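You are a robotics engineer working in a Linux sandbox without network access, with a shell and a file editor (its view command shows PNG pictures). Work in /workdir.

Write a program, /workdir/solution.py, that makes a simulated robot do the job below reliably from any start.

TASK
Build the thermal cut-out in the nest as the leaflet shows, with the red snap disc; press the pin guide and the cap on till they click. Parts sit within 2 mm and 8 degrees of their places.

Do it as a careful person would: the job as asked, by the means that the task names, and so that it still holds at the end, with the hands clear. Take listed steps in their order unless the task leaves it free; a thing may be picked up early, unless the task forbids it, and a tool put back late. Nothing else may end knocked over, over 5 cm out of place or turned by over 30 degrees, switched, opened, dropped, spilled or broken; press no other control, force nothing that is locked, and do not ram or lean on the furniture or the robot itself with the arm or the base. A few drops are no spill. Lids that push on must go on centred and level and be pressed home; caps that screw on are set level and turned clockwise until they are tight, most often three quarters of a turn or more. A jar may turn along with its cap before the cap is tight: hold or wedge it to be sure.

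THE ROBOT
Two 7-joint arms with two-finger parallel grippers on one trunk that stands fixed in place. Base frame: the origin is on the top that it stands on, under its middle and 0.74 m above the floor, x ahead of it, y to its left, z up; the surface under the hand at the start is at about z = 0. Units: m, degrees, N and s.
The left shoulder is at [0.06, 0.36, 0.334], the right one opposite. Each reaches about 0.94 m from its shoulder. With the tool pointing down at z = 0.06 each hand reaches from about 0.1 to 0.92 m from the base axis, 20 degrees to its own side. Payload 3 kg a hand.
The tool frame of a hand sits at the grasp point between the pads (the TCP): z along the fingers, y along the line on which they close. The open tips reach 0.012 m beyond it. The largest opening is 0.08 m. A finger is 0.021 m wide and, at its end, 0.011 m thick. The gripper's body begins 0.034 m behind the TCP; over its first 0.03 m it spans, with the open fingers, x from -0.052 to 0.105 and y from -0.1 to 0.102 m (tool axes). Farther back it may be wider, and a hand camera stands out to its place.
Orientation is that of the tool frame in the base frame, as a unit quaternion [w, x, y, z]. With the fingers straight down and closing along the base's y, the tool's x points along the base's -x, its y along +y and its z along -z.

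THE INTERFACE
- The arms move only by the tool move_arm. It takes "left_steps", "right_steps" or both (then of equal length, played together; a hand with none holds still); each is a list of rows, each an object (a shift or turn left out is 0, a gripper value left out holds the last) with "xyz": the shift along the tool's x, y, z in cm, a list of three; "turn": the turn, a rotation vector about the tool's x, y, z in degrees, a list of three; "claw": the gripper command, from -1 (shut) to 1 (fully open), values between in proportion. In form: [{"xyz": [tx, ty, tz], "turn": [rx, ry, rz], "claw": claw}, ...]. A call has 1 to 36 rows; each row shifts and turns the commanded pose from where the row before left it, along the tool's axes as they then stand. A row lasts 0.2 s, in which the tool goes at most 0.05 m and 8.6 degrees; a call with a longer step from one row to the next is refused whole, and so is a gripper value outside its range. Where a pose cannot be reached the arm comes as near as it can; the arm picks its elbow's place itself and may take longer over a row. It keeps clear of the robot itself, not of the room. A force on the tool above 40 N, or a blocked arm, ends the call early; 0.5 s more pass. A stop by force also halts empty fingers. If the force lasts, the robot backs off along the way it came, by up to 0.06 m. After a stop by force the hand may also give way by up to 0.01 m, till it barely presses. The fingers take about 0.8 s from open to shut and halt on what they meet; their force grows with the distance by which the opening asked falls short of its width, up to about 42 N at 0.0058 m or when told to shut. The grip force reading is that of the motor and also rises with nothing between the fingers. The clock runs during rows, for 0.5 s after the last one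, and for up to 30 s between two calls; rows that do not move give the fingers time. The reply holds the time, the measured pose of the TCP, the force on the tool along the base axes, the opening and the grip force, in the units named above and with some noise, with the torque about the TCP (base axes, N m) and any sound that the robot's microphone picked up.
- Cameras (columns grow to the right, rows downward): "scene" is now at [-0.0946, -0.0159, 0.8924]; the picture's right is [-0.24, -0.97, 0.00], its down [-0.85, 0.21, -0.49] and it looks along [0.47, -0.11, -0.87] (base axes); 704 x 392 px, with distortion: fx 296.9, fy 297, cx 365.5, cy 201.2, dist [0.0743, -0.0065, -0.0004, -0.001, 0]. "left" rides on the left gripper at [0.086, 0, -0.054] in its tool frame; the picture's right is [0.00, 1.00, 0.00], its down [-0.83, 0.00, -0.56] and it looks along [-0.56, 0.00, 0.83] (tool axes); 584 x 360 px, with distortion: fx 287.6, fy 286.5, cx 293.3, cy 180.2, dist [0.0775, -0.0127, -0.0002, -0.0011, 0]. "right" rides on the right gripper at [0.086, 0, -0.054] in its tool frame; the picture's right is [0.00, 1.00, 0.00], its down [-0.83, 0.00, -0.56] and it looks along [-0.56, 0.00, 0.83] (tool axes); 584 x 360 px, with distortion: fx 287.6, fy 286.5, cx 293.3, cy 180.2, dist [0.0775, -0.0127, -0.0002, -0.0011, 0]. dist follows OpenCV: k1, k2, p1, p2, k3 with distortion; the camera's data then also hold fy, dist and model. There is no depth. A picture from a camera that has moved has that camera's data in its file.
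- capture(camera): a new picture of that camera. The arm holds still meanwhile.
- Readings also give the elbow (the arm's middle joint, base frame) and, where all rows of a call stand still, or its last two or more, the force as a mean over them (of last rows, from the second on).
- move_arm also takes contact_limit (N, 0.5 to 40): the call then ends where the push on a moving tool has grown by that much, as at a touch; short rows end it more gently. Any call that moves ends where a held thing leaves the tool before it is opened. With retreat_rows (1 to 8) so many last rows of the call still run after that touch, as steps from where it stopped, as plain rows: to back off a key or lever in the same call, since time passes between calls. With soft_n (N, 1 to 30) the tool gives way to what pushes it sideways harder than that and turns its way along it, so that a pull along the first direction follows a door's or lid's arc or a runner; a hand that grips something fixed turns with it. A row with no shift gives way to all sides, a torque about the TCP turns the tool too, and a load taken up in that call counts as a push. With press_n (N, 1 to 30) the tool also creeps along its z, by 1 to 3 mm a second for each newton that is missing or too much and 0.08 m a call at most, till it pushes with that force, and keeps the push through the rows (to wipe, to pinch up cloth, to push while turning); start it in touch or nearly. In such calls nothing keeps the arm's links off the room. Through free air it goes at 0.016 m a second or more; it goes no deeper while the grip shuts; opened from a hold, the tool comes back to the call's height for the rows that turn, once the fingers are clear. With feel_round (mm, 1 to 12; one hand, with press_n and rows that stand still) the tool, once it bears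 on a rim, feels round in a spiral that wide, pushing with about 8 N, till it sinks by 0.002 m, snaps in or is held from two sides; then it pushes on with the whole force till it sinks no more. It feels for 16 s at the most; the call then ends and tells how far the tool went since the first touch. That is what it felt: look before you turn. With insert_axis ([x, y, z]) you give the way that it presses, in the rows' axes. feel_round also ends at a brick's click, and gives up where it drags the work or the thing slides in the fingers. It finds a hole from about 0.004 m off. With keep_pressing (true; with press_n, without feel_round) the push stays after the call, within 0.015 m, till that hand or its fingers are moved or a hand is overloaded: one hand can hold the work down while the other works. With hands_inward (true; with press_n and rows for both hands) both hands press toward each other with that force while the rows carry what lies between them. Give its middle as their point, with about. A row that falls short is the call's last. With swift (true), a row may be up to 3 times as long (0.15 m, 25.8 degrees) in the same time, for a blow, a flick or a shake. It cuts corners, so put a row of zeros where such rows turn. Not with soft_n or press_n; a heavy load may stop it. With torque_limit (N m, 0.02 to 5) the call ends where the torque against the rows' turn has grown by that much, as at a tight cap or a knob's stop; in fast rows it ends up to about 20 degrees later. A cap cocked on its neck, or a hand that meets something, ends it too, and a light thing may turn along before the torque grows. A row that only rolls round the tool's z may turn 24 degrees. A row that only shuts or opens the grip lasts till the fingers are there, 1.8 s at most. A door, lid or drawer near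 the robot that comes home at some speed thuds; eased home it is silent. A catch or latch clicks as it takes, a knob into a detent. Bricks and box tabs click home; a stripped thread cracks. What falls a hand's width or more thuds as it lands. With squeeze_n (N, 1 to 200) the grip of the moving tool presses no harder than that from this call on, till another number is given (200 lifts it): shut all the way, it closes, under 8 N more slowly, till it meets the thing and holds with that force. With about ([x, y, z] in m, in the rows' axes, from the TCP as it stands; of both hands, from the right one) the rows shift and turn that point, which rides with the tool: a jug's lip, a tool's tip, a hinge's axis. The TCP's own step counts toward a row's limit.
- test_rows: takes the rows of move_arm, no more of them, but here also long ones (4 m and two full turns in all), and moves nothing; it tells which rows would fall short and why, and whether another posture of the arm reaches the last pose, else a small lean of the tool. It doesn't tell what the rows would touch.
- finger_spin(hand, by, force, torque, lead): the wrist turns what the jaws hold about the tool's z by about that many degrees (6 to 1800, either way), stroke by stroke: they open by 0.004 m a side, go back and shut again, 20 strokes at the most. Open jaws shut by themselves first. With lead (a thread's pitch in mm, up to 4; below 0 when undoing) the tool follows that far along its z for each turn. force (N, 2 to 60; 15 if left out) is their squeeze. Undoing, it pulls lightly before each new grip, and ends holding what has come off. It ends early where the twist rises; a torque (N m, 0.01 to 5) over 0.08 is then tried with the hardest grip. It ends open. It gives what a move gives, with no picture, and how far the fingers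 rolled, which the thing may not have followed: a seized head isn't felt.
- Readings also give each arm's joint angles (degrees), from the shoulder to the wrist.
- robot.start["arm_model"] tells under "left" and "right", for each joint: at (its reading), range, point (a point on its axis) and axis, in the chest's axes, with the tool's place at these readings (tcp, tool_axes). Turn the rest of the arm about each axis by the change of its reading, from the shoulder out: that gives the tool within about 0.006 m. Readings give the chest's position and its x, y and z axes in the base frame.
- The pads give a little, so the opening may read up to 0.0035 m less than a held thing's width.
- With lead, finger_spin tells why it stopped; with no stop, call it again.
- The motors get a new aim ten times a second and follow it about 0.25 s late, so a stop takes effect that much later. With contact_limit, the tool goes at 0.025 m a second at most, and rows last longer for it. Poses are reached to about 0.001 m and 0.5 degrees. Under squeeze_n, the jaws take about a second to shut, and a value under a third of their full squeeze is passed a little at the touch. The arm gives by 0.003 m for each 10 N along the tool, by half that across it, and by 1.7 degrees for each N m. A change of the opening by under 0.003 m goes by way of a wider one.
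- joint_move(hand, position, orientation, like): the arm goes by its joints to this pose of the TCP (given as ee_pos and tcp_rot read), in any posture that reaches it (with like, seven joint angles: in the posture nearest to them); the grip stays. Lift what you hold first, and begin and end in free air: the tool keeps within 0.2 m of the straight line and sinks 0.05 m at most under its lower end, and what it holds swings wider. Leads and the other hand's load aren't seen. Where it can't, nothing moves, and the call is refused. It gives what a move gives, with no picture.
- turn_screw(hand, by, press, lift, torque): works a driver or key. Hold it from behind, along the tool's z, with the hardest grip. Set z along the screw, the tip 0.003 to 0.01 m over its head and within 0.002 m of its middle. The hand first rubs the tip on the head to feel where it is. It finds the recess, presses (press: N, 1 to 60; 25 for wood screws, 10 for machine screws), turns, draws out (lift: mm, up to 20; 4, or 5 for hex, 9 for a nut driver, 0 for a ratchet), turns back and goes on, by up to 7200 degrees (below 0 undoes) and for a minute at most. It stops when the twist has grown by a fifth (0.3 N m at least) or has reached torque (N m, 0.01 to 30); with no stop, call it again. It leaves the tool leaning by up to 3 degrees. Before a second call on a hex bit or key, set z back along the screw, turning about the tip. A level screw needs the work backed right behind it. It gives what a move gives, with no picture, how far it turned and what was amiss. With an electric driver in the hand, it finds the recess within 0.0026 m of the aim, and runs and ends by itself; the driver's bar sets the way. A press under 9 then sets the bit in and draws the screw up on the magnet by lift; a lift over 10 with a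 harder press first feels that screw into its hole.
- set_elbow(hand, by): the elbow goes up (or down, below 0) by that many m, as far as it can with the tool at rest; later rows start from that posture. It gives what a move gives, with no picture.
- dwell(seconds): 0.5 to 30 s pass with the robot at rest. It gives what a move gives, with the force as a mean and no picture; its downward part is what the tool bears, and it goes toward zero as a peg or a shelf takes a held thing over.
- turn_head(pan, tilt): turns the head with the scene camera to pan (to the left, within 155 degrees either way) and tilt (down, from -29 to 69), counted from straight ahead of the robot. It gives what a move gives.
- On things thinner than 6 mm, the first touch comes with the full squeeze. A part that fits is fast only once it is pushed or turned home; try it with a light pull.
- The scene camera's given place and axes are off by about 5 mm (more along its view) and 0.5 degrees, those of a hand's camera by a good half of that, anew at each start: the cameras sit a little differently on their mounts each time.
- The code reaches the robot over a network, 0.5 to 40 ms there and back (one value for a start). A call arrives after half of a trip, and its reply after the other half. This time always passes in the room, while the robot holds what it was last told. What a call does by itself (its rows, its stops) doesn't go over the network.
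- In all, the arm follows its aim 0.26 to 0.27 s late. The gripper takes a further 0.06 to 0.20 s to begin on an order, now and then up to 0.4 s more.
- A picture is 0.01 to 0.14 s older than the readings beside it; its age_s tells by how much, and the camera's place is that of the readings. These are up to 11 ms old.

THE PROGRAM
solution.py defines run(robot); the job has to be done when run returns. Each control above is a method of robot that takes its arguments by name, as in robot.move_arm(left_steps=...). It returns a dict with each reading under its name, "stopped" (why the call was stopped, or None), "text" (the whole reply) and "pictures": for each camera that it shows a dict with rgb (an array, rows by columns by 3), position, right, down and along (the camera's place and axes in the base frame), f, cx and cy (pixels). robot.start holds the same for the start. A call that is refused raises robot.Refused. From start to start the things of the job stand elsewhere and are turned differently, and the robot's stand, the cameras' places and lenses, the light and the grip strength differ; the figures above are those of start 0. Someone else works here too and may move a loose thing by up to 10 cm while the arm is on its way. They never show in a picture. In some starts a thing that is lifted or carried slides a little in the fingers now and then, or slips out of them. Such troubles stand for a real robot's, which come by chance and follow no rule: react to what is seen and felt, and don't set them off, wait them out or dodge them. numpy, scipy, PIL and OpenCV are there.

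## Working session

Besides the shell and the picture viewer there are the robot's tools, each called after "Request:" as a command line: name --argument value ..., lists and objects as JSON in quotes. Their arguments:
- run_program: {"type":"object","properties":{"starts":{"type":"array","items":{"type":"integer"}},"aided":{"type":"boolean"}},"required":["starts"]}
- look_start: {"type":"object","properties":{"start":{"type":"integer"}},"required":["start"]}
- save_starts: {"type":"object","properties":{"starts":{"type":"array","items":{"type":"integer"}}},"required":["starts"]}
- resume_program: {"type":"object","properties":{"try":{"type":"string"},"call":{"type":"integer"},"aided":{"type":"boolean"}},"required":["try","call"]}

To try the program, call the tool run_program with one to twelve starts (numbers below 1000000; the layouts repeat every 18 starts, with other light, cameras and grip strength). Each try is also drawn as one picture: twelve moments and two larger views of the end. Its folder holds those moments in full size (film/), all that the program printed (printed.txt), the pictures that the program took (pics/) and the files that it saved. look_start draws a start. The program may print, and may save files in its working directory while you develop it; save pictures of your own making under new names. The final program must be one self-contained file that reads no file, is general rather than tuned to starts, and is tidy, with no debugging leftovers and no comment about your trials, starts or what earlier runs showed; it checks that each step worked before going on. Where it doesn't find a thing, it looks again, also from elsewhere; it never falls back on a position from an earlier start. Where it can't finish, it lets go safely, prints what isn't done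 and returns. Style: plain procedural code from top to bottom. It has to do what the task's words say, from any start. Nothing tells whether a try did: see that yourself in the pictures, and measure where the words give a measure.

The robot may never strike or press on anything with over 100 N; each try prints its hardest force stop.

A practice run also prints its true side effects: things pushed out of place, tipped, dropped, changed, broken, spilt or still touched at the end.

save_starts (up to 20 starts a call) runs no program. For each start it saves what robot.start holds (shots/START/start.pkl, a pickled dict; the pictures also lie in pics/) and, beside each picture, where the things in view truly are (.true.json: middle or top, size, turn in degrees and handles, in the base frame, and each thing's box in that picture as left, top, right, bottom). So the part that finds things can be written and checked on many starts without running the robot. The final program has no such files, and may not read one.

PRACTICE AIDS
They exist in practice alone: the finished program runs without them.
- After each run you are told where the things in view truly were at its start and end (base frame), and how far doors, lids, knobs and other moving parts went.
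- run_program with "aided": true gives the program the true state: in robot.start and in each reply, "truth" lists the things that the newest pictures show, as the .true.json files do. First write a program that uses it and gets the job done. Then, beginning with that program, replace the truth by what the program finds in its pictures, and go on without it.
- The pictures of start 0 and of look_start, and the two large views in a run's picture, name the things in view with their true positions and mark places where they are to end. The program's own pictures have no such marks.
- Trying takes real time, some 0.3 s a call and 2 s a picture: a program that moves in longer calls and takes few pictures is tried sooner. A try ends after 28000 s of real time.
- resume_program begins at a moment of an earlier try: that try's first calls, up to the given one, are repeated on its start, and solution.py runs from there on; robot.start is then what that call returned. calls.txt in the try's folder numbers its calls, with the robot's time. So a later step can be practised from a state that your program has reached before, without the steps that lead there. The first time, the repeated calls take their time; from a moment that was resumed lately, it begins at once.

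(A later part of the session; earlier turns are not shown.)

```bash
cd /workdir && wc -l dev/p*.py && cat dev/p5_task.py
```

```text
  142 dev/p0_head.py
  192 dev/p1_vision.py
  236 dev/p2_find.py
  115 dev/p2b_fallen.py
  132 dev/p3_robot.py
   21 dev/p4_calib.py
  278 dev/p4_routes.py
  642 dev/p5_task.py
 1758 total


# ---------------------------------------------------------------- planning a grip

ORDER = ['body', 'terminal', 'terminal', 'bridge', 'guide', 'disc', 'cap']
FLAT_SIDED = ('body', 'terminal', 'guide')
SNAPS_ON = ('guide', 'cap')
SPARE_OPENING = 8

# For each part: the fingertips' place on it, and the turns and widths at which it can be gripped.
GRIPS = {
    'body': ((0, 0, 8), [(0, 40), (180, 40), (90, 46), (270, 46)]),
    'terminal': ((13.5, 0, 2), [(0, 12), (180, 12)]),
    'bridge': ((0, 0, 7), [(turn, 8) for turn in range(0, 360, 15)]),
    'guide': ((0, 0, 3.5), [(0, 40), (180, 40), (90, 46), (270, 46)]),
    'disc': ((0, 0, 5), [(turn, 30) for turn in range(0, 360, 15)]),
    'cap': ((0, 0, 3), [(turn, 41) for turn in range(0, 360, 15)]),
}

# Leans of the hand for getting at a part that is hemmed in, and how far off its middle the fingertips go.
SIDE_GRIPS = [(0, 0), (0, 12), (20, 0), (20, 4), (35, 0), (35, 6), (45, 0), (45, 7), (-12, 0), (-22, -4), (-22, 0),
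              (-22, 5), (-26, 7), (-30, -5), (-30, 0), (-30, 3), (-30, 5), (-33, 1.5), (-33, 3), (-33, 4.5)]

# For each part: the part that carries it, its seat on that one, and three heights over the seat: where it meets
# its guides, where it may be let go, and where the hand aims. The cap is kept off its catch till it is pressed.
SEATS = {
    'body': ('nest', (0, 0, 16), 5, 1.5, -2), 'terminal': ('body', (21.5, 0, 6), 12, 3.0, -2),
    'bridge': ('body', (0, 0, 12), 6, 0.8, -2), 'guide': ('body', (0, 0, 18), 5, 3.0, -2),
    'disc': ('guide', (0, 0, 8), 4.5, 1.5, -2), 'cap': ('guide', (0, 0, 8), 8.5, 5.2, 2.6),
}


def lies_flat(pose):
    """Whether a part in this pose stands upright on the table."""
    return pose[2, 2] > np.cos(np.radians(9)) and pose[2, 3] < 3


def is_awkward(thing):
    """Whether a loose part has fallen or has twice escaped the fingers."""
    return not lies_flat(thing['pose']) or thing.get('failures', 0) > 1


def carrier_of(kind):
    return next(thing for thing in world['built'] if thing['kind'] == SEATS[kind][0])


def free_seats(kind):
    """The poses, on the part that carries it, which a part may take."""
    seats = [frame(yaw=turn) @ frame(SEATS[kind][1]) for turn in range(0, 360, 180 if PERIOD[kind] else 30)]
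    taken = [thing['pose'] for thing in world['built'] if thing['kind'] == kind]
    return [seat for seat in seats if all(apart(carrier_of(kind)['pose'] @ seat, pose) > 10 for pose in taken)]


def strain(hand, tool):
    """A cost that grows as a pose nears the limits of the arm's reach or of its wrist, or one that has failed."""
    outward = tool[:2, 3] - ARM_FEET[hand]
    radius, roll = np.linalg.norm(outward), abs(wrist_yaw(hand, tool) - easy_yaw(hand, tool[:2, 3]))
    # The fingers can lean far towards their own shoulder, but only a little the other way.
    bend = 90 * (np.linalg.norm(tool[:2, 2]) + 1.5 * tool[:2, 2] @ outward / radius) - (radius - 150) / 10
    failures = sum(other == hand and np.abs(difference(pose, tool)).max() < 10 for other, pose in world['failed'])
    return (max(375 - radius, 0) / 20 + max(radius - 600, 0) / 60 + roll / 150 + max(roll - 140, 0) / 5
            + max(bend, 0) / 12 + failures)


def room_to_grip(tool, width, points):
    return min(clearance(tool, finger_boxes(width + extra), points) for extra in (0, SPARE_OPENING))


def grip_options(thing, pose):
    """Ways to take a loose part from this pose straight to a seat, the best first."""
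    kind, points, options = thing['kind'], obstacles(thing), []
    tips, turns = GRIPS[kind]
    for turn, width in turns:
        grip = pointing_down(np.add(tips, (0, 0, TIP)), turn)
        room = room_to_grip(pose @ grip, width, points)
        for seat in free_seats(kind) if room > 1.5 else []:
            placed = carrier_of(kind)['pose'] @ seat @ grip
            for hand in world['sighted'] if clearance(placed, finger_boxes(width + 5), points) > 0.4 else []:
                crosswise = turn % 180 > 0 and PERIOD[kind] > 0
                cost = 12 / room + strain(hand, pose @ grip) + strain(hand, placed) + crosswise
                options.append({'hand': hand, 'grip': grip, 'down': grip, 'width': width, 'seat': seat, 'cost': cost})
    return sorted(options, key=lambda option: option['cost'])


def standing_grip(kind, grip):
    """The tool's pose, over a place on the table, in which it stands a part up that it holds with this grip, and
    the tilt that the part keeps because the hand can lean no further. One that is upside down is first set on its
    side, or else moved as it is. None if none of this can be done."""
    axis = np.cross(grip[:3, 2], (0, 0, -1))
    for tilt in (0, 10, 20, 30) + (90, 100, 180) * bool(grip[2, 2] > 0.5):
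        back = motion([0, 0, 0, *(tilt * axis / (np.linalg.norm(axis) + 1e-9))])
        low = min(apply(back, EDGES[kind][:, :3])[:, 2].min(), lowest_point(finger_boxes(20), back @ grip) - 0.5)
        tool = shifted(back @ grip, (0, 0, -low))
        if lowest_point(HAND_BOXES, tool) > 4:
            return tool, tilt
    return None


def grasp_across(kind, cloud, level, lean, offset):
    """Tool pose and width for a grip on a part's cloud of points, with the fingertips at the height of a level frame
    and closing along its y axis. None if the pads would not reach down to the widest part of what is between them,
    or not well over the middle of a round part, which would be squeezed out."""
    tips = level @ pointing_down((-offset, 0, 10 * abs(np.sin(np.radians(lean)))), 0, lean)
    x, y, beyond = apply(invert(tips), cloud).T
    between, gripped = (np.abs(x) < 11) & (beyond < 1), (np.abs(x) < 9) & (beyond < (-2 if PERIOD[kind] else -3))
    if not gripped.any() or np.ptp(y[gripped]) < (0.8 * np.ptp(y[between]) if PERIOD[kind] else np.ptp(y) - 0.1):
        return None
    across = y[apply(invert(level), cloud)[:, 2] > -1]
    return tips @ frame((0, (across.min() + across.max()) / 2, -TIP)), np.ptp(across)


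def side_grips(thing, turns):
    """Ways to get hold of a loose part just to move it, with these turns and leaning if need be; the best first."""
    kind, pose, points, options = thing['kind'], thing['pose'], obstacles(thing), []
    cloud = apply(pose, EDGES[kind][:, :3])
    middle, bottom = (cloud.min(0) + cloud.max(0))[:2] / 2, cloud[:, 2].min()
    for turn, (lean, offset) in itertools.product(turns, SIDE_GRIPS):
        for lift in np.arange(1.5, 30, 3) if offset < 10 or kind in FLAT_SIDED else []:
            grasp = grasp_across(kind, cloud, frame((*middle, bottom + lift), heading_of(pose) + turn), lean, offset)
            standing = grasp and standing_grip(kind, invert(pose) @ grasp[0])
            room = room_to_grip(*grasp, points) if standing and grasp[1] < 70 else 0
            if room > 1.5:
                (tool, width), (down, tilt) = grasp, standing
                askew = 2 * (turn % 90 > 0 and kind in FLAT_SIDED) + 6 * abs(pose[:3, 2] @ tool[:3, 1])
                unsteady = tilt / 5 + apply(down @ invert(tool), cloud)[:, 2].max() / 4
                cost = 12 / room + abs(lean) / 15 + abs(offset) / 5 + askew + width / 40 + lift / 6 + unsteady
                options += [{'hand': hand, 'grip': invert(pose) @ tool, 'down': down, 'width': width,
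                             'cost': cost + strain(hand, tool) + 100 * (hand not in world['sighted'])}
                            for hand in HANDS]
            if room > 4:
                break
    return sorted(options, key=lambda option: option['cost'])


def free_places(thing):
    """Poses on the open table from which a part can be taken to its seat, each with the cost of that."""
    points, nest = obstacles(thing)[:, :2], world['built'][0]['pose']
    spots = [np.array([x, nest[1, 3] + y]) for x in range(160, 381, 20) for y in range(-220, 221, 20)]
    spots.sort(key=lambda spot: np.linalg.norm(spot - thing['pose'][:2, 3]) / 30 + max(abs(spot[1]) - 150, 0) / 4
               + max(240 - spot[0], 0) / 8 - min(np.linalg.norm(points - spot, axis=1).min(), 60))
    chosen = []
    for spot in spots[:60]:
        if len(chosen) < 4 and all(np.linalg.norm(spot - other) > 70 for other in chosen):
            chosen.append(spot)
    period, places = PERIOD[thing['kind']] or 45, []
    for spot, turn in itertools.product(chosen, range(0, period, 45)):
        place = frame((*spot, 0), heading_of(thing['pose']) + turn)
        for option in grip_options(thing, place)[:1]:
            places += [(place @ frame(yaw=further), option['cost']) for further in range(0, 360, period)]
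    return places


def places_for(hand, grip, places, points):
    """Those of the free places where a hand with this grip has room to put the part, the best first."""
    ranked = sorted(places, key=lambda entry: entry[1] + strain(hand, entry[0] @ grip))
    return [place for place, _ in ranked if clearance(place @ grip, finger_boxes(60), points) > 6]


def reachable(thing, options, count):
    """Of each hand's best options those that its arm can get to, with the route there."""
    for hand in dict.fromkeys(option['hand'] for option in options):
        come_near(hand, thing['pose'][:2, 3])
        for option in [option for option in options if option['hand'] == hand][:count]:
            there = find_route(hand, thing['pose'] @ option['grip'], thing)
            if there:
                yield option, there


def plan_grip(thing):
    """The best way to take a loose part to a seat that an arm can really follow; None if there is none."""
    for option, there in reachable(thing, grip_options(thing, thing['pose']), 16):
        placed = carrier_of(thing['kind'])['pose'] @ option['seat'] @ option['grip']
        if find_route(option['hand'], placed, thing, there):
            note('plan', thing['kind'], option['hand'], pp(there[-1]), 'cost', option['cost'])
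            return option
    return None


def plan_move_aside(thing):
    """A way to take a part from where it is hemmed in to the open table; None if there is none."""
    places = free_places(thing)
    for turns in (range(0, 360, 15), [turn for turn in range(0, 360, 5) if turn % 15]):
        for option, there in reachable(thing, side_grips(thing, turns), 30):
            for place in places_for(option['hand'], option['down'], places, obstacles(thing))[:4]:
                if find_route(option['hand'], place @ option['down'], thing, there):
                    note('plan aside', thing['kind'], option['hand'], pp(there[-1]), 'to', pp(place), 'cost', option['cost'])
                    return dict(option, place=place)
    return None


# ---------------------------------------------------------------- picking a part up

def blockers(things):
    return [(SHAPES[thing['kind']], thing['pose']) for thing in things]


def without(things, thing):
    return [other for other in things if other is not thing]


def nearest_turn(kind, pose, former):
    """Of the poses in which a part looks the same, the one turned most like the former."""
    turn = wrap(yaw_of(pose) - yaw_of(former))
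    return pose @ frame(yaw=(wrap(turn, PERIOD[kind]) if PERIOD[kind] else 0) - turn)


def mislay(hand, thing):
    """Forgets how a part lies and notes where to search for it."""
    world['loose'] = without(world['loose'], thing)
    world['mislaid'][thing['kind']] = hand, [thing['pose'][:2, 3]]


def update_loose(view, thing):
    """Renews the places of a part and its neighbours from a picture; tells whether the part was seen."""
    missing = []
    for other in world['loose']:
        shown = in_picture(view, project(view, other['pose'][:3, 3]), 30)
        if other is thing or shown and lies_flat(other['pose']) and apart(other['pose'], thing['pose']) < 120:
            pose, score = locate(view, other['kind'], other['pose'], 6, 180 if other['kind'] == 'terminal' else 14)
            note('   seen', other['kind'], pp(pose), 'moved', apart(pose, other['pose']), 'score', score, credibility(view, other['kind'], pose, score))
            if credibility(view, other['kind'], pose, score) > 0.4:
                other['pose'] = pose
            else:
                missing.append(other)
    for other in list(missing):
        kind = other['kind']
        sightings = [{'kind': kind, 'pose': pose, 'credit': score}
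                     for _, pose, score in find_parts(view, [kind], world['leaflet'], other['pose'], 130)]
        sightings = [sighting for sighting in sightings if sighting['credit'] > 0.4
                     and not any(overlap(sighting, known) for known in without(world['loose'], other))]
        for sighting in choose_things(sightings, [kind]):
            note('   found again', kind, pp(sighting['pose']), sighting['credit'])
            other['pose'] = nearest_turn(kind, sighting['pose'], other['pose'])
            missing = without(missing, other)
    return all(other is not thing for other in missing)


def look_for(hand, thing, yaw):
    """Looks at a loose part from above, and from higher up if it is not there; tells whether it was seen."""
    for z, lean in ((130, 0), (290, 20)):
        spots = (apply(frame(thing['pose'][:3, 3], yaw), (-back, 0, z)) for back in (0, 50, 100))
        if any(travel(hand, pointing_down(spot, yaw, lean * share)) for spot, share in zip(spots, (1, 0.5, 0))):
            if update_loose(look(hand), thing):
                return True
    world['mistaken'].append((thing['kind'], thing['pose']))
    mislay(hand, thing)
    return False


def pose_in_hand(kind, tool, pose):
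    """Where a part that stood at this pose sits in the tool's frame once the pads have centred and squared it."""
    held = invert(tool) @ pose
    if kind in FLAT_SIDED:
        held[:3, :3] = frame(yaw=-wrap(np.degrees(np.arctan2(held[1, 0], held[0, 0])), 90))[:3, :3] @ held[:3, :3]
    held[1, 3] = 0
    return held


def can_check(hand, pose):
    """Whether one picture from this hand tells the place of a part that lies thus."""
    return hand in world['sighted'] and lies_flat(pose)


def hover(thing, option):
    """Brings the open fingers just over a loose part, whose place is checked on the way where that can be done.
    Gives their height over the grip, or None if the grip has to be planned anew."""
    hand, kind, grip, planned = option['hand'], thing['kind'], option['grip'], thing['pose']
    set_fingers(hand, option['width'] + SPARE_OPENING)
    if can_check(hand, planned) and not look_for(hand, thing, yaw_of(planned @ grip)):
        return None
    change, tool = difference(planned, thing['pose']), thing['pose'] @ grip
    if np.linalg.norm(change[:2]) > 6 or abs(change[5]) > 8:
        return None
    height = apply(planned, EDGES[kind][:, :3])[:, 2].max() + 7 - lowest_point(finger_boxes(0), tool)
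    if not (travel(hand, shifted(tool, (0, 0, height + 20)), thing)
            and move(hand, [shifted(tool, (0, 0, height))], 5.0, contact_limit=4)):
< truncated lines 286-343 >
...] + 6)
    raise_by(holding['hand'], 30, 10.0)


def set_down(place):
    """Puts the held part on the table at this place; tells whether the hand is empty then.
    An awkward part may come to rest any way up, so it has to be looked at from all sides afterwards."""
    kind, hand, grip, awkward = (world['holding'][key] for key in ('kind', 'hand', 'down', 'awkward'))
    if travel(hand, shifted(place @ grip, (0, 0, 14))) and still_held():
        move(hand, [shifted(place @ grip, (0, 0, -3))], 1.0, contact_limit=2.5)
        note('set down', kind, difference(place @ grip, tool_pose(hand)))
        release()
        if awkward:
            mislay(hand, {'kind': kind, 'pose': place})
        else:
            world['loose'].insert(0, {'kind': kind, 'pose': place})
    return not still_held()


def let_go():
    """Lowers a part that is still held onto whatever lies below it and opens the fingers."""
    if still_held():
        hand, kind = world['holding']['hand'], world['holding']['kind']
        move(hand, [at_height(world['aim'][hand], TIP)], 4.0, contact_limit=3)
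        release()
        mislay(hand, {'kind': kind, 'pose': tool_pose(hand)})


def put_back():
    """Sets the held part down where it came from, or else on the open table, or at worst right where it is."""
    hand, kind, origin, grip = (world['holding'][key] for key in ('hand', 'kind', 'origin', 'down'))
    if lies_flat(origin) and set_down(origin):
        return
    places = places_for(hand, grip, free_places({'kind': kind, 'pose': origin}), obstacles())
    if not any(set_down(place) for place in places[:12]):
        let_go()
        park(hand)


# ---------------------------------------------------------------- putting a part in

def check_grip():
    """A picture of the held part if it still sits well in the fingers, else None.
    A small slide, and a turn of the bridge about its pin, are allowed for from then on."""
    holding = world['holding']
    kind, view = holding['kind'], look(holding['hand'], blockers(world['built']))
    pose = view['tool'] @ holding['held']
    if kind == 'bridge':
        pose = pose @ frame(yaw=yaw_of(invert(pose) @ locate(view, kind, pose, 1, 18)[0]))
        note('   turned', difference(view['tool'] @ holding['held'], pose)[5])
    sags = np.arange(-2, 12.1, 0.5)
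    scores = [edge_score(view, kind, shifted(pose, (0, 0, -sag))) for sag in sags]
    note('held', kind, 'opening', opening(holding['hand']), 'sag', sags[np.argmax(scores)], max(scores))
    note_truth(kind, pose)
    sag = max(sags[np.argmax(scores)], 0)
    holding['held'] = invert(view['tool']) @ shifted(pose, (0, 0, -sag if sag < 2 else 0))
    return view if still_held() and sag < 2 and max(scores) > 0.28 else None


def lower_into(seat):
    """Lowers the held part onto its seat; tells whether it got there.
    Where the part lands on a rim, it is lifted and tried at the next likeliest spot."""
    holding = world['holding']
    hand, (depth, enough, aim) = holding['hand'], SEATS[holding['kind']][2:]
    line = np.linspace(-2.4, 2.4, 25)
    offsets = np.stack(np.meshgrid(line, line, indexing='ij'), -1)
    chance = (1 + np.square(offsets / (0.75, 0.65)).sum(-1)) ** -3.0
    for attempt in range(7):
        nominal = seat @ invert(holding['held'])
        offset = offsets.reshape(-1, 2)[cv2.GaussianBlur(chance, (0, 0), 2).argmax()]
        settle(hand, shifted(nominal @ frame((*offset, 0)), (0, 0, depth + 2.5)))
        height = depth + 2.5
        for limit in (3, 4, 5, 5):
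            move(hand, [at_height(world['aim'][hand], nominal[2, 3] + aim)], 1.0, contact_limit=limit)
            miss = difference(nominal, tool_pose(hand))
            sunk, height = height + miss[2], -miss[2]
            note('lowered', offset, miss, world['reply'][hand + '_wrist_force'])
            if not still_held():
                return False
            if height < max(aim, 0) + 0.6 or sunk < 0.3 or height > depth - 0.5:
                break
        on_rim = holding['kind'] == 'cap' and height > 4 and np.linalg.norm(miss[:2]) > 1.4
        if height < enough + 0.12 * attempt and not on_rim or world['clicked']:
            return True
        chance *= 1 - 0.9 * np.exp(-(np.square(offsets - miss[:2]).sum(-1) / 0.6 ** 2) ** 2)
        move(hand, [at_height(world['aim'][hand], nominal[2, 3] + max(depth, height) + 3)], 4.0)
        if check_grip() is None:
            break
    return False


def press_home(hand, kind, seat):
    """Presses on a part with both fingertips till it clicks; tells whether it lies at the height of its seat.
    Each press is one unbroken stroke, so that the part goes past its catch and all the way down."""
    home = pointing_down(apply(seat, (0, 0, height_of(kind) + TIP)), easy_yaw(hand, seat[:2, 3]))
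    set_fingers(hand, 22)
    if not travel(hand, shifted(home, (0, 0, 24))):
        return False
    settle(hand, shifted(home, (0, 0, 22)), 1.0)
    if not move(hand, [shifted(home, (0, 0, 8))], 3.0, contact_limit=3):
        return False
    for force in (15, 18, 22):
        settle(hand, shifted(home, (0, 0, 7)), 0.6)
        ask('move_arm', **{hand + '_steps': [{}] * 12}, press_n=force)
        world['aim'][hand] = tool_pose(hand)
        height = tool_pose(hand)[2, 3] - home[2, 3]
        note('pressed', kind, hand, force, difference(home, tool_pose(hand)), world['reply'][hand + '_wrist_force'], world['clicked'])
        raise_by(hand, 20, 10.0)
        world['aim'][hand] = tool_pose(hand)
        if world['clicked'] or height > 2.5:
            break
    if world['clicked'] != (height < 2.5):
        fault = 'has clicked but stands too high' if world['clicked'] else 'does not click'
        raise RuntimeError(f'the {kind} {fault}')
    return height < 2.5


def secure(hand, kind, seat):
    """Presses a part that lies in its seat home, if it is one that clicks on, and looks whether it sits right.
    Tells whether it does; from then on it counts as built in."""
    pressed = False
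    if kind in SNAPS_ON:
        # The arm with the longer reach gives more, so its push overshoots less; a hard one springs the guide off.
        hand = max(HANDS, key=lambda hand: np.linalg.norm(seat[:2, 3] - ARM_FEET[hand]))
        make_room_for(hand)
        pressed = press_home(hand, kind, seat)
    set_fingers(hand, 80)
    for _ in range(3 if pressed or kind not in SNAPS_ON else 0):
        pose, score = locate(look(hand, blockers(world['built'])), kind, seat, 2, 6)
        miss = difference(seat, pose)
        note('placed', kind, pp(pose), miss, score)
        seen = np.linalg.norm(miss[:2]) < 2.2 and abs(miss[5]) < 8 and score > 0.35
        if seen or pressed:
            world['built'].append({'kind': kind, 'pose': pose if seen else seat})
            return True
        raise_by(hand, 30)
    mislay(hand, {'kind': kind, 'pose': seat})
    return False


def refasten_guide():
    """Takes a guide that has sprung off its catch by its ends and pushes it down till it clicks again."""
    print('The guide has sprung off its catch.')
    guide = carrier_of('cap')['pose']
    grips = [(hand, guide @ pointing_down((0, 0, 4 + TIP), turn)) for hand in HANDS for turn in (90, 270)]
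    for hand, grip in sorted(grips, key=lambda entry: strain(*entry)):
        world['clicked'] = world['popped'] = False
        make_room_for(hand)
        set_fingers(hand, 46 + SPARE_OPENING)
        if travel(hand, shifted(grip, (0, 0, 25))):
            settle(hand, shifted(grip, (0, 0, 14)), 0.6)
            if move(hand, [grip], 3.0, contact_limit=3):
                set_fingers(hand, 0)
                move(hand, [shifted(grip, (0, 0, -5))], 1.0, contact_limit=4)
                ask('dwell', seconds=1.0)
                set_fingers(hand, 46 + SPARE_OPENING)
            raise_by(hand, 30, 10.0)
        note('REFASTENED', hand, world['clicked'], world['popped'])
        if world['clicked'] and not world['popped']:
            return
    raise RuntimeError('the guide has sprung off and does not click on again')


def put_in():
    """Takes the held part to its seat and leaves it there; tells whether that could be done with this grip."""
    holding = world['holding']
    hand, kind, carrier = holding['hand'], holding['kind'], carrier_of(holding['kind'])
    above = shifted(carrier['pose'] @ holding['seat'] @ invert(holding['held']), (0, 0, SEATS[kind][2] + 5))
    if not (travel(hand, shifted(above, (0, 0, 9))) and still_held()
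            and move(hand, [above], 3.0, contact_limit=3) and still_held()):
        return False
    view = check_grip()
    if view is None:
        return False
    view['blockers'] = blockers(without(world['built'], carrier)) + [(SHAPES[kind], view['tool'] @ holding['held'])]
    seat = refine(view, carrier['kind'], carrier['pose'], (0.5, 0.5, 0, 0, 0, 0.5))[0] @ holding['seat']
    note('carrier', difference(carrier['pose'] @ holding['seat'], seat))
    if not lower_into(seat):
        return False
    if kind == 'terminal':
        # Drawn outward, the terminals leave the bridge room between their necks.
        move(hand, [shifted(world['aim'][hand], 1.2 * seat[:3, 0])], 0.6, contact_limit=2)
        note('drawn', difference(seat @ invert(holding['held']), tool_pose(hand)), world['reply'][hand + '_wrist_force'])
        seat = seat @ frame((0.6, 0, 0))
    release()
    return secure(hand, kind, seat)


# ---------------------------------------------------------------- the job

def still_to_do():
    return ORDER[max(len(world['built']) - 1, 0):]


def look_for_fallen(hand, kind, spot):
    """Pose and score of a part that lies anyhow near a spot, from pictures taken all round it."""
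    things = world['built'] + world['loose']
    views = look_round(hand, spot, CHANCE.uniform((-15, -25, 130), (15, 25, 160), (4, 3)))
    for view in views:
        view['blockers'] = blockers(things)
    pose, score = find_fallen(views, kind, spot, things) if len(views) > 1 else (frame((*spot, 0)), 0)
    note('RECOVER', kind, spot, len(views), pp(pose), pose[2, :3], score)
    return pose, score


def search_mislaid(kind):
    """Looks at the spots where a part may have come to lie, and adds it to the loose ones; a doubtful find gets a
    second look. Tells whether the part turned out to sit in its seat."""
    hand, spots = world['mislaid'][kind]
    hand = hand if hand in world['sighted'] else world['sighted'][0]
    for spot in spots:
        pose, score = look_for_fallen(hand, kind, spot)
        if 0.2 < score < 0.45:
            pose, score = max((pose, score), look_for_fallen(hand, kind, pose[:2, 3]), key=lambda find: find[1])
        if score < 0.33:
            continue
        for seat in free_seats(kind):
            miss = np.abs(difference(carrier_of(kind)['pose'] @ seat, pose))
            if (miss < (1.5, 1.5, 2.5 if kind in SNAPS_ON else 1.2, 3, 3, 8 if PERIOD[kind] else 16)).all():
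                seat = carrier_of(kind)['pose'] @ seat
                above = pointing_down(apply(seat, (0, 0, 50)), yaw_of(world['aim'][hand]))
                return travel(hand, above) and secure(hand, kind, seat)
        level = frame((*pose[:2, 3], 0), yaw_of(pose))
        world['loose'].insert(0, {'kind': kind, 'pose': level if lies_flat(pose) else pose})
        world['clutter'] = world['clutter'][np.linalg.norm(world['clutter'] - pose[:2, 3], axis=1) > 50]
        break
    return False


def plan_next(kind):
    """A loose part of this kind and a way to grip it; None if there is none.
    An awkward part, or one that is hemmed in, is first moved to the open table."""
    for hand in HANDS:
        if twisted(hand):
            park(hand)
    things = [thing for thing in world['loose'] if thing['kind'] == kind]
    flat = [thing for thing in things if lies_flat(thing['pose'])]
    awkward = [thing for thing in things if is_awkward(thing)]
    easy = [thing for thing in things if not is_awkward(thing)]
    for planner, candidates in ((plan_move_aside, awkward), (plan_grip, flat), (plan_move_aside, easy)):
        for thing in candidates:
            option = planner(thing)
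            if option:
                return thing, option
    note('no plan', kind, len(things))
    return None


def try_to_fit(thing, option):
    """Takes a loose part to its seat, or to the place where it is to wait; tells whether it is built in."""
    hand = option['hand']
    if not pick_up(thing, option):
        thing['failures'] = thing.get('failures', 0) + 1
        world['failed'].append((hand, thing['pose'] @ option['grip']))
    elif 'place' in option:
        set_down(option['place'])
    elif put_in():
        return True
    else:
        world['failed'].append((hand, carrier_of(thing['kind'])['pose'] @ option['seat'] @ option['grip']))
    if still_held():
        put_back()
    return False


def fit_part(kind):
    """Gets one part from the table into its seat. The table is surveyed anew where there is none to take."""
    world['clicked'], surveys = False, 0
    for _ in range(20):
        missing = still_to_do().count(kind) > sum(thing['kind'] == kind for thing in world['loose'])
        if missing and kind in world['mislaid'] and search_mislaid(kind):
            return
        plan = plan_next(kind)
        if plan and try_to_fit(*plan):
            return
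        if not plan:
            if surveys == 3:
                raise RuntimeError(f'no {kind} was found within reach')
            world['loose'], surveys = survey(still_to_do() + ['spare disc']), surveys + 1
    raise RuntimeError(f'the {kind} could not be fitted')


def run(robot):
    world.update(robot=robot, reply=robot.start, table={}, loose=[], built=[], mistaken=[], mislaid={}, failed=[],
                 holding=None, popped=False, leaflet=None, clutter=np.zeros((0, 2)))
    world['aim'] = {hand: tool_pose(hand) for hand in HANDS}
    world['mount'] = {hand: invert(tool_pose(hand)) @ camera_pose(robot.start['pictures'][hand]) for hand in HANDS}
    world['sighted'] = [hand for hand in HANDS if robot.start['pictures'][hand]['rgb'].max() > 50]
    try:
        for hand in HANDS:
            move(hand, [at_height(world['aim'][hand], max(330, world['aim'][hand][2, 3]))])
        world['built'] = survey(['nest'])
        if not world['built']:
            raise RuntimeError('the nest was not found')
        world['sighted'] = [hand for hand in world['sighted'] if calibrate(hand, world['built'][0])]
        if not world['sighted']:
            raise RuntimeError('neither hand camera shows the nest clearly')
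        for kind in ORDER:
            fit_part(kind)
            if kind in SNAPS_ON and world['popped']:
                refasten_guide()
        print('The cut-out is built.')
    except (RuntimeError, robot.Refused) as trouble:
        note('UNFINISHED', trouble)
        let_go()
        print(f'Not done: {trouble}. Still to be fitted: {", ".join(still_to_do())}.')
    for hand in HANDS:
        park(hand)
    note('end')
```

```bash
cd /workdir && sed -n 283,348p dev/p5_task.py; cat dev/p3_robot.py
```

```text
        thing['pose'] = pose
    settle(hand, shifted(thing['pose'] @ grip, (0, 0, height)), 0.6)
    return height


def pick_up(thing, option):
    """Grips a loose part; tells whether the hand holds it."""
    height = hover(thing, option)
    if height is None:
        return False
    hand, kind, pose = option['hand'], thing['kind'], thing['pose']
    if move(hand, [shifted(world['aim'][hand], (0, 0, 3 - height))], 3.0, contact_limit=3):
        world['aim'][hand] = tool_pose(hand)
        if move(hand, [pose @ option['grip']], 1.5, contact_limit=3):
            settle(hand, pose @ option['grip'], 0.45)
    if tool_pose(hand)[2, 3] < (pose @ option['grip'])[2, 3] + 1.5:
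        set_fingers(hand, 0)
        note('gripped', kind, 'opening', opening(hand), difference(pose @ option['grip'], tool_pose(hand)))
        if -4 < opening(hand) - option['width'] < 2 or 'place' in option and opening(hand) > 3:
            world['loose'] = without(world['loose'], thing)
            world['holding'] = dict(option, kind=kind, origin=pose, awkward=is_awkward(thing),
                                    held=pose_in_hand(kind, tool_pose(hand), pose))
            if not lies_flat(pose):
                raise_by(hand, 45, 10.0)
            return True
        set_fingers(hand, option['width'] + SPARE_OPENING)
    note('not gripped', kind, difference(pose @ option['grip'], tool_pose(hand)))
    raise_by(hand, height + 10)
    if not can_check(hand, pose):
        mislay(hand, thing)
    return False


# ---------------------------------------------------------------- putting a part down

def still_held():
    """Whether anything is left between the fingers of the hand that carries a part.
    If it is gone, spots along its way are noted for the search."""
    holding = world['holding']
    if holding and opening(holding['hand']) < 3:
        note('LOST', holding['kind'], pp(holding['origin']), pp(tool_pose(holding['hand'])))
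        print(f'The {holding["kind"]} has slipped from the fingers.')
        start, end = holding['origin'][:2, 3], tool_pose(holding['hand'])[:2, 3]
        count = int(np.linalg.norm(end - start) / 120) + 1
        world['mislaid'][holding['kind']] = holding['hand'], np.linspace(start, end, 2 * count + 1)[1::2]
        world['holding'] = None
    return world['holding'] is not None


def release():
    holding, world['holding'] = world['holding'], None
    set_fingers(holding['hand'], holding['width'] + 6)
    raise_by(holding['hand'], 30, 10.0)


def set_down(place):
    """Puts the held part on the table at this place; tells whether the hand is empty then.
    An awkward part may come to rest any way up, so it has to be looked at from all sides afterwards."""
    kind, hand, grip, awkward = (world['holding'][key] for key in ('kind', 'hand', 'down', 'awkward'))
    if travel(hand, shifted(place @ grip, (0, 0, 14))) and still_held():
        move(hand, [shifted(place @ grip, (0, 0, -3))], 1.0, contact_limit=2.5)
        note('set down', kind, difference(place @ grip, tool_pose(hand)))
        release()
        if awkward:
            mislay(hand, {'kind': kind, 'pose': place})
        else:


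# ---------------------------------------------------------------- moving the arms

HANDS = ('left', 'right')
SIDE = {'left': 1, 'right': -1}
DOWN = np.diag([-1.0, 1.0, -1.0, 1.0])
TIP = 12.1

# What is known during a run: the robot, its last reply, the hands' aims and cameras, and the things on the table.
world = {}


def ask(control, **arguments):
    reply = getattr(world['robot'], control)(**arguments)
    if 'left_ee_pos' in reply:
        world['reply'] = reply
    if any(sound in str(reply.get('heard')) for sound in ('snap', 'click')):
        world['clicked'] = True
    if 'pop' in str(reply.get('heard')):
        world['popped'] = True
    note_reply(control, arguments, reply)
    return reply


def tool_pose(hand):
    w, x, y, z = world['reply'][hand + '_tcp_rot']
    pose = frame(1000 * np.array(world['reply'][hand + '_ee_pos']))
    pose[:3, :3] = Rotation.from_quat([x, y, z, w]).as_matrix()
    return pose


def opening(hand):
    return 1000 * world['reply'][hand + '_opening']


def pointing_down(position, yaw=0.0, lean=0.0):
    """A tool pose with the fingers down; a lean about the line on which they close lifts the camera's side."""
    return frame(position, yaw) @ motion([0, 0, 0, 0, lean, 0]) @ DOWN


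def easy_yaw(hand, spot):
    """The tool's yaw over a spot on the table when the wrist is in the middle of its range."""
    x, y = spot - ARM_FEET[hand]
    return np.degrees(np.arctan2(y, x)) - 45 * SIDE[hand]


def wrist_yaw(hand, pose):
    """The tool's yaw, counted in the turn that the wrist can make at this place."""
    middle = easy_yaw(hand, pose[:2, 3])
    return middle + wrap(yaw_of(pose) - middle)


def path(hand, stations, step=45.0, turn=8.0):
    """Poses along straight lines through the stations, the first one included."""
    poses = stations[:1]
    for start, end in zip(stations, stations[1:]):
        shift, spin = end[:3, 3] - start[:3, 3], wrist_yaw(hand, end) - wrist_yaw(hand, start)
        rest = difference(start, frame(yaw=-spin) @ end)[3:]
        count = int(np.ceil(max(np.linalg.norm(shift) / step, (abs(spin) + np.linalg.norm(rest)) / turn) - 1e-6))
        for share in np.arange(1, count + 1) / count:
            pose = frame(yaw=share * spin) @ start @ motion([0, 0, 0, *(share * rest)])
            pose[:3, 3] = start[:3, 3] + share * shift
            poses.append(pose)
    return poses


def rows_along(poses):
    steps = [difference(start, end) for start, end in zip(poses, poses[1:])]
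    return [{'xyz': (step[:3] / 10).tolist(), 'turn': step[3:].tolist()} for step in steps]


def rehearse(hand, stations):
    """What the robot says of a way through these stations from where the hand is; nothing moves."""
    rows = rows_along(path(hand, [world['aim'][hand]] + stations, 400.0, 40.0))
    try:
        text = ask('test_rows', **{hand + '_steps': rows or [{}]})['text']
    except world['robot'].Refused:
        return 'too long, it would fall short'
    note_test(hand, text, stations[-1])
    return text


def move(hand, stations, step=45.0, **options):
    """Moves a hand through the stations; tells whether it got there without a stop."""
    poses = path(hand, [world['aim'][hand]] + stations, step)
    for first in range(0, len(poses) - 1, 36):
        part = poses[first:first + 37]
        reply = ask('move_arm', **{hand + '_steps': rows_along(part)}, **options)
        miss = difference(tool_pose(hand), part[-1])
        if reply['stopped'] or np.linalg.norm(miss[:3]) > 12 or np.linalg.norm(miss[3:]) > 4:
            world['aim'][hand] = tool_pose(hand)
            return False
        world['aim'][hand] = part[-1]
    return True


def settle(hand, target, tolerance=0.35):
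    """Brings the tool's measured pose onto a target close by. A hop frees the joints, which stick in tiny moves."""
    move(hand, [target], 10.0)
    for attempt in range(6):
        miss = difference(tool_pose(hand), target)
        if (np.abs(miss) <= tolerance * np.array([1, 1, 2, 1.5, 1.5, 1.5])).all():
            break
        world['aim'][hand] = target @ invert(motion((0.6 if attempt else 1.0) * miss))
        move(hand, [shifted(target, (0, 0, 3)), target], 10.0)
    note('   settled', attempt, difference(tool_pose(hand), target))


def raise_by(hand, height, step=20.0):
    return move(hand, [shifted(world['aim'][hand], (0, 0, height))], step)


def set_fingers(hand, width, squeeze=200):
    ask('move_arm', **{hand + '_steps': [{'claw': float(np.clip(width / 40 - 1, -1, 1))}, {}, {}]}, squeeze_n=squeeze)


def finger_boxes(width):
    """The tapering fingers at this opening, as the low and high corners of boxes in the tool's frame."""
    boxes = [[(-10.5, width / 2, TIP - back), (10.5, width / 2 + 12.5 + 0.46 * back, TIP - front)]
             for front, back in itertools.pairwise((0, 4, 9, 14, 20, 30, 46))]
    return np.sort(np.vstack([boxes, np.multiply(boxes, (1, -1, 1))]), axis=1)


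def look(hand, blockers=()):
    """A picture from a hand at rest."""
    ask('dwell', seconds=0.5)
    view = make_view(ask('capture', camera=hand)['pictures'][hand], tool_pose(hand) @ world['mount'][hand])
    view.update(hand=hand, tool=tool_pose(hand), fingers=finger_boxes(opening(hand)), blockers=list(blockers),
                table=world['table'].get(hand))
    note_view(view)
    return view
```

```bash
cd /workdir && cat dev/p4_routes.py; sed -n 1,25p runs/056_start347/log.txt | cut -c1-200
```

```text
# ---------------------------------------------------------------- keeping clear of things

# The gripper's body, the box on its back, the camera and the wrist, as corners of boxes in the tool's frame.
HAND_BOXES = np.array([[(-28, -103, -110), (28, 103, -34)], [(-53, -20, -85), (-28, 20, -40)],
                       [(28, -20, -100), (106, 20, -56)], [(66, -20, -56), (86, 20, -41)],
                       [(86, -20, -56), (96, 20, -48)], [(-55, -55, -260), (55, 55, -110)]], float)

# The room that the fingers and what they hold need on a journey.
LOAD_BOX = np.array([[(-36, -45, -34), (36, 45, 22)]], float)

# Points on the axes of the arms' feet and of the mast, with the distance that a hand keeps from them.
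POSTS = [(np.array([(*foot, z) for foot in ARM_FEET.values() for z in range(0, 91, 15)]), 98),
         (np.array([(0, 0, z) for z in range(0, 400, 15)], float), 32)]


def obstacles(left_out=None):
    """Points on all that stands on the table."""
    clouds = [apply(thing['pose'], EDGES[thing['kind']][::2, :3])
              for thing in world['loose'] + world['built'] if thing is not left_out]
    if world['built']:
        lugs = [(x, y, 4) for x in (-72, -63, 63, 72) for y in range(-12, 13, 4)]
        clouds.append(apply(world['built'][0]['pose'], lugs))
    if world['leaflet'] is not None:
        face = [((LEAFLET_LEAN - 0.02) * z - 4, y, z) for z in np.linspace(0, LEAFLET_HEIGHT, 34)
                for y in np.linspace(-LEAFLET_WIDTH / 2 - 16, LEAFLET_WIDTH / 2 + 16, 46)]
        clouds.append(apply(world['leaflet'], face))
    clouds += [np.c_[world['clutter'], np.full(len(world['clutter']), z)] for z in (5, 30, 55, 80)]
    return np.vstack(clouds)


def distance_to(boxes, tool, points, reach):
    """How near any of the points comes to boxes that ride with the tool, or the reach if none comes nearer."""
    local, boxes = apply(invert(tool), points), np.array(boxes)
    local = local[((local > boxes.min((0, 1)) - reach) & (local < boxes.max((0, 1)) + reach)).all(1)]
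    return np.linalg.norm(local - local.clip(boxes[:, :1], boxes[:, 1:]), axis=2).min(initial=reach)


def lowest_point(boxes, tool):
    return tool[2, 3] + (boxes * tool[2, :3]).min(1).sum(1).min()


def near_wall(tool):
    """Whether the hand reaches farther than the back of the leaflet, where the wall may be."""
    farthest = tool[0, 3] + (HAND_BOXES * tool[0, :3]).max(1).sum(1).max()
    return world['leaflet'] is not None and farthest > world['leaflet'][0, 3] + LEAFLET_DEPTH


def clearance(tool, fingers, points):
    """How near a hand with these fingers comes to any of the points; 0 if it meets the table, the wall or the robot."""
    if (lowest_point(HAND_BOXES, tool) < 4 or near_wall(tool)
            or any(distance_to(HAND_BOXES, tool, axis, radius) < radius for axis, radius in POSTS)):
        return 0.0
    return min(distance_to(boxes, tool, points, 30.0) for boxes in (fingers, HAND_BOXES))


def at_height(pose, z):
    return shifted(pose, (0, 0, z - pose[2, 3]))


def routes(hand, start, end, left_out=None):
    """Lists of stations that lead up, across and down to the end with the hand clear of everything."""
    points = obstacles(left_out)
    top = max([24.0] + [apply(thing['pose'], EDGES[thing['kind']][:, :3])[:, 2].max() for thing in world['built']])
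    aside = np.array([np.clip(min(start[0, 3], end[0, 3]), 250, 300), (start[1, 3] + end[1, 3]) / 2])
    ways = []
    if any(pose[2, 3] < 100 and pose[2, 2] > -0.9 for pose in (start, end)):
        # A steep lean is best taken up and given up on the spot, well above the table, where the wrist can follow.
        up, over = (at_height(pose, max(140, pose[2, 3])) for pose in (start, end))
        ways.append([up, *(pointing_down(pose[:3, 3], yaw_of(pose)) for pose in (up, over)), over])
    for height in (top + 34, 170, 330):
        up, over = (at_height(pose, max(height, pose[2, 3])) for pose in (start, end))
        ways.append([up, over])
        for place in (aside, start[:2, 3], end[:2, 3]):
            via = [*place, max(up[2, 3], over[2, 3])]
            ways.append([up, shifted(up, via - up[:3, 3]), shifted(over, via - over[:3, 3]), over])
    for way in ways:
        if all(clearance(pose, LOAD_BOX, points) > 9 for pose in path(hand, way, 25.0, 12.0)):
            yield way + [end]


def find_route(hand, end, left_out=None, before=()):
    """The stations of a clear route that the arm can follow, beginning with those given; None if there is none."""
    for way in routes(hand, before[-1] if before else world['aim'][hand], end, left_out):
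        verdict = rehearse(hand, [*before, *way])
        if 'fall short' not in verdict:
            return [*before, *way]
        if 'no clear posture' in verdict:
            break
    return None


def travel(hand, end, left_out=None):
    """Takes a hand to a pose by a clear route; tells whether it got there."""
    way = find_route(hand, end, left_out)
    return way is not None and move(hand, way)


def twisted(hand, limit=60):
    """Whether the arm has left its upright posture: the elbow swung out beyond the limit, or a joint wound up."""
    joints = world['reply'][hand + '_joint angles']
    return abs(joints[2]) > limit or abs(joints[0]) > 115 or abs(joints[4]) > 125


def unfold(hand):
    """Frees an arm that finds no route: the hand rises, and leaves its shoulder where it is folded up close to it."""
    outward = world['aim'][hand][:2, 3] - ARM_FEET[hand]
    radius = np.linalg.norm(outward)
    shift = outward / radius * np.clip(370 - radius, 0, 100)
    note('unfold', hand, pp(world['aim'][hand]), shift)
    move(hand, [shifted(world['aim'][hand], (*shift, max(150 - world['aim'][hand][2, 3], 20)))], 5.0, contact_limit=10)
    raise_by(hand, max(360 - world['aim'][hand][2, 3], 0))


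def take_posture(hand, place, joints):
    """Brings the hand to a place, pointing down, with the arm's joints near these angles."""
    note('joint move', hand, world['reply'][hand + '_joint angles'])
    try:
        ask('joint_move', hand=hand, position=(place[:3, 3] / 1000).tolist(), orientation=[0, 0, 1, 0], like=joints)
    except world['robot'].Refused as refusal:
        print(f'The {hand} arm could not be set upright: {refusal}')
    world['aim'][hand] = tool_pose(hand)
    note('   now', world['reply'][hand + '_joint angles'])


def untwist(hand):
    """Turns a twisted shoulder back from a place where the upper arm stands plumb, so that the hand hardly swings."""
    if travel(hand, pointing_down((370, -90 * SIDE[hand], 340))):
        note('untwist', hand, world['reply'][hand + '_joint angles'])
        ask('set_elbow', hand=hand, by=0.3)
        take_posture(hand, pointing_down((320, -10 * SIDE[hand], 400)), [55, -20, 0, 130, 0, 70, 55])


def park(hand, busy=(0, 0)):
    """Takes a hand up and out of the way, farther out if it would hang over a busy spot, and sets its arm upright."""
    place = pointing_down((360, 420 * SIDE[hand], 360))
    if np.linalg.norm(place[:2, 3] - busy) < 140:
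        place = shifted(place, (20, 200 * SIDE[hand], 0))
    if apart(world['aim'][hand], place) > 30 and not travel(hand, place):
        unfold(hand)
        travel(hand, place)
    if twisted(hand):
        untwist(hand)
        travel(hand, place)
    if twisted(hand, 20) or apart(world['aim'][hand], place) > 30:
        take_posture(hand, place, [-20, -40, 0, 150, 0, 68, -20])


def make_room_for(hand, spot=(0, 0)):
    park(HANDS[1 - HANDS.index(hand)], spot)


def come_near(hand, spot):
    """Gets the arms ready for one hand to go to a spot. The way round the mast begins low down in front of it."""
    make_room_for(hand, spot)
    if spot[0] < 130 and spot[1] * SIDE[hand] < 0:
        front = np.array([240, -100 * SIDE[hand]])
        travel(hand, pointing_down((*front, 130), easy_yaw(hand, front)))


# ---------------------------------------------------------------- surveying the table

# Tool places, yaws and leans from which the left hand surveys the table; the right one takes their mirror images.
# The later rounds are for things that the first doesn't show.
SURVEY_ROUNDS = [[((395, 170, 295), 0, 25), ((231, 160, 287), 0, 34)],
                 [((400, 330, 310), 0, 34), ((400, 20, 300), 0, 34), ((260, 120, 295), -70, 10)],
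                 [((300, 60, 300), -120, 5), ((350, 300, 300), -20, 34), ((415, 200, 305), 0, 30)]]


def survey_pictures(hand, spots):
    """A hand's pictures of its half of the table, and of the other half if it has the only working camera."""
    make_room_for(hand)
    set_fingers(hand, 0)
    views = []
    for side in (SIDE[hand],) if len(world['sighted']) > 1 else (SIDE[hand], -SIDE[hand]):
        for (x, y, z), yaw, lean in spots:
            if travel(hand, pointing_down((x, y * side, z), yaw * side, lean)):
                views.append(look(hand))
    if views and hand not in world['table']:
        world['table'][hand] = table_tint(views)
        for view in views:
            view['table'] = world['table'][hand]
    return views


def overlap(thing, other):
    """Whether the middle of one thing lies within the outline of another."""
    return any((np.abs(apply(invert(a['pose']), b['pose'][:3, 3])[:2]) < EDGES[a['kind']][:, :2].max(0) + 6).all()
               for a, b in ((thing, other), (other, thing)))


def choose_things(candidates, wanted):
    """The most credible candidates for the wanted kinds; those near the nest are preferred."""
    def merit(thing):
        far = world['built'] and apart(thing['pose'], world['built'][0]['pose']) > 340
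        doubted = any(kind == thing['kind'] and apart(pose, thing['pose']) < 12 for kind, pose in world['mistaken'])
        return thing['credit'] * (0.6 if far else 1.0) * (0.6 if doubted else 1.0)

    chosen = []
    for thing in sorted(candidates, key=merit, reverse=True):
        count = sum(other['kind'] == thing['kind'] for other in chosen)
        if count < wanted.count(thing['kind']) and merit(thing) > 0.3:
            if not any(overlap(thing, other) for other in chosen + world['built'][:1]):
                chosen.append(thing)
    return chosen


def survey(wanted):
    """Looks over the table, from more and more places, till it has found things of all the wanted kinds."""
    views, sightings = [], []
    for spots in SURVEY_ROUNDS:
        new = [view for hand in world['sighted'] for view in survey_pictures(hand, spots)]
        views += new
        leaflet = find_leaflet(views)
        world['leaflet'] = world['leaflet'] if leaflet is None else leaflet
        sightings += [found for view in new for found in find_parts(view, set(wanted), world['leaflet'])]
        things = choose_things(merge_sightings(sightings, views, world['leaflet']), wanted)
        note('survey', [(t['kind'], pp(t['pose'])[[0, 1, 3]].round().tolist(), round(t['credit'], 2)) for t in things])
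        if sum(thing['kind'] != 'spare disc' for thing in things) == len(wanted) - wanted.count('spare disc'):
            break
    if world['built']:
        world['clutter'] = find_clutter(views, world['leaflet'], things + world['built'])
    return things


def fit_camera(views, given, nest, depth):
    """Fits a camera's pose on its hand and the nest's pose to pictures of the empty nest.
    The fit begins with the camera this much farther along its view than given."""
    free = np.eye(6)[[0, 1, 5]]
    sigmas, total = np.array([3, 3, 7, 0.4, 0.4, 0.4, 30, 30, 30.0]), depth * np.eye(9)[2]
    for view in views:
        view['camera'] = view['tool'] @ given @ motion(total[:6])
    fits = [locate(view, 'nest', nest, 16, 4)[0] for view in views]
    for reach, width in ((3, 5), (3, 0.75), (3, 0.75), (2, 0.5), (2, 0.5)):
        matches = [match_edges(view, 'nest', pose, reach) for view, pose in zip(views, fits)]

        def residuals(step):
            mount, pose = given @ motion((total + step)[:6]), nest @ motion((total + step)[6:] @ free)
            return np.vstack([(project(view, apply(pose, points), view['tool'] @ mount) - targets) * normals
                              for view, (points, targets, normals, _, _) in zip(views, matches)]).sum(1)

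        total = total + robust_step(residuals, np.concatenate([m[3] for m in matches]) / 3, sigmas, total, width)
        fits = [nest @ motion(total[6:] @ free)] * len(views)
        for view in views:
            view['camera'] = view['tool'] @ given @ motion(total[:6])
    return given @ motion(total[:6]), fits[0], min(edge_score(view, 'nest', fits[0]) for view in views)


def look_round(hand, spot, offsets):
    """Pictures of a spot on the table from four sides, with the tool at these offsets from it."""
    come_near(hand, spot)
    set_fingers(hand, 80)
    outward = spot - ARM_FEET[hand]
    views = []
    for turn, offset in zip((-120, -40, 40, 120), offsets):
        yaw = easy_yaw(hand, spot) + turn * SIDE[hand]
        place = apply(frame((*spot, 0), yaw), offset)
        for extra in (0, 40, 80):
            if travel(hand, pointing_down(place + [*(extra * outward / np.linalg.norm(outward)), extra], yaw)):
                views.append(look(hand))
                break
    return views


def calibrate(hand, nest):
    """Looks at the nest from several sides to learn how the hand's camera really sits; tells whether that worked."""
    for offsets, enough in (([(10, 30, 110), (-20, -60, 180), (10, 20, 80), (-30, 50, 140)], 0.42),
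                            ([(-20, -30, 150), (10, 25, 100), (-10, 50, 170), (10, -20, 90)], 0.35)):
        views = look_round(hand, nest['pose'][:2, 3], offsets)
        if len(views) > 1:
            fits = [fit_camera(views, world['mount'][hand], nest['pose'], depth) for depth in range(-18, 19, 6)]
            mount, pose, score = max(fits, key=lambda fit: fit[2])
            note('calibrated', hand, len(views), difference(np.eye(4), mount), pp(pose), score)
            if score > enough:
                world['mount'][hand], nest['pose'] = mount, pose
                return True
    return False
[23 20s 98w] survey [('nest', [247.0, 12.0, -90.0], 0.66)]
[42 57s 153w] calibrated left 4 [ 85.57  -3.31 -56.55 -26.68 -26.88  87.46] [249.94  10.02   0.   -90.11   0.  ] 0.72
[44 66s 157w] joint move left [53.0, -73.2, -45.5, 151.0, -42.8, 94.0, 33.0]
[45 69s 158w]    now [-15.7, -46.6, 3.7, 155.1, 3.0, 71.5, -14.4]
[62 89s 202w] calibrated right 4 [ 84.01  -0.96 -54.44 -26.6  -26.91  87.09] [250.16  10.07   0.   -89.94   0.  ] 0.69
[62 89s 202w] no plan body 0
[64 100s 206w] joint move right [38.7, -61.9, -38.6, 153.0, -33.6, 83.7, 22.1]
[65 102s 208w]    now [-15.8, -46.7, 3.8, 155.1, 3.0, 71.4, -14.2]
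[85 118s 354w] survey [('spare disc', [369.0, -31.0, -0.0], 0.76), ('bridge', [266.0, 124.0, 72.0], 0.73), ('disc', [181.0, 60.0, -0.0], 0.7), ('guide', [104.0, -55.0, 17.0], 0.63), ('body', [284.0, 2
[87 118s 379w] plan body right [284.01 242.79  20.1  153.89   0.  ] cost 1.50
[92 151s 383w]    seen bridge [267.53 124.59   0.    71.91   0.  ] moved 1.20 score 0.91 0.91
[92 151s 384w]    seen body [283.99 242.79   0.   -26.     0.  ] moved 0.02 score 0.73 0.73
[97 154s 386w] hover body [283.74 239.48   0.   -21.57   0.  ] [ 1.23 -3.08  0.    0.    0.    4.43] 0.02
[99 154s 387w] plan body right [283.99 242.79  20.1  -26.     0.  ] cost 2.30
[104 162s 391w]    seen bridge [266.88 124.35   0.    72.15   0.  ] moved 0.70 score 0.87 0.87
[104 162s 391w]    seen body [285.98 236.1    0.   -40.39   0.  ] moved 6.98 score 0.07 0.02
[104 162s 400w]    found again body [288.18 181.27   0.   -41.69   0.  ] 0.69
[106 162s 418w] plan aside body right [288.18 181.27  13.6   48.31   0.  ] to [340.   150.07   0.   -41.69   0.  ] cost 7.90
[111 176s 421w]    seen bridge [267.53 124.78   0.    71.65   0.  ] moved 0.78 score 0.84 0.84
[111 176s 423w]    seen body [288.67 181.44   0.   -41.63   0.  ] moved 0.51 score 0.73 0.73
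[116 179s 427w] hover body [288.71 181.74   0.   -41.74   0.  ] [-0.17  0.26  0.    0.    0.   -0.1 ] 0.67
[122 185s 430w]    settled 5 [-0.25 -0.06 -0.6   0.31  0.14 -0.11]
[128 192s 433w]    settled 4 [-0.27  0.36  0.1  -0.2   0.16  0.05]
[129 193s 434w] gripped body opening 67.10 [ 0.35 -0.43 -0.1   0.2  -0.16 -0.05]
[131 195s 435w]    stopped: stopped in row 4 (right hand): the force on the tool passed its limit at 40 N (the readings are from after the stop); the commanded pose is now the measured one
```

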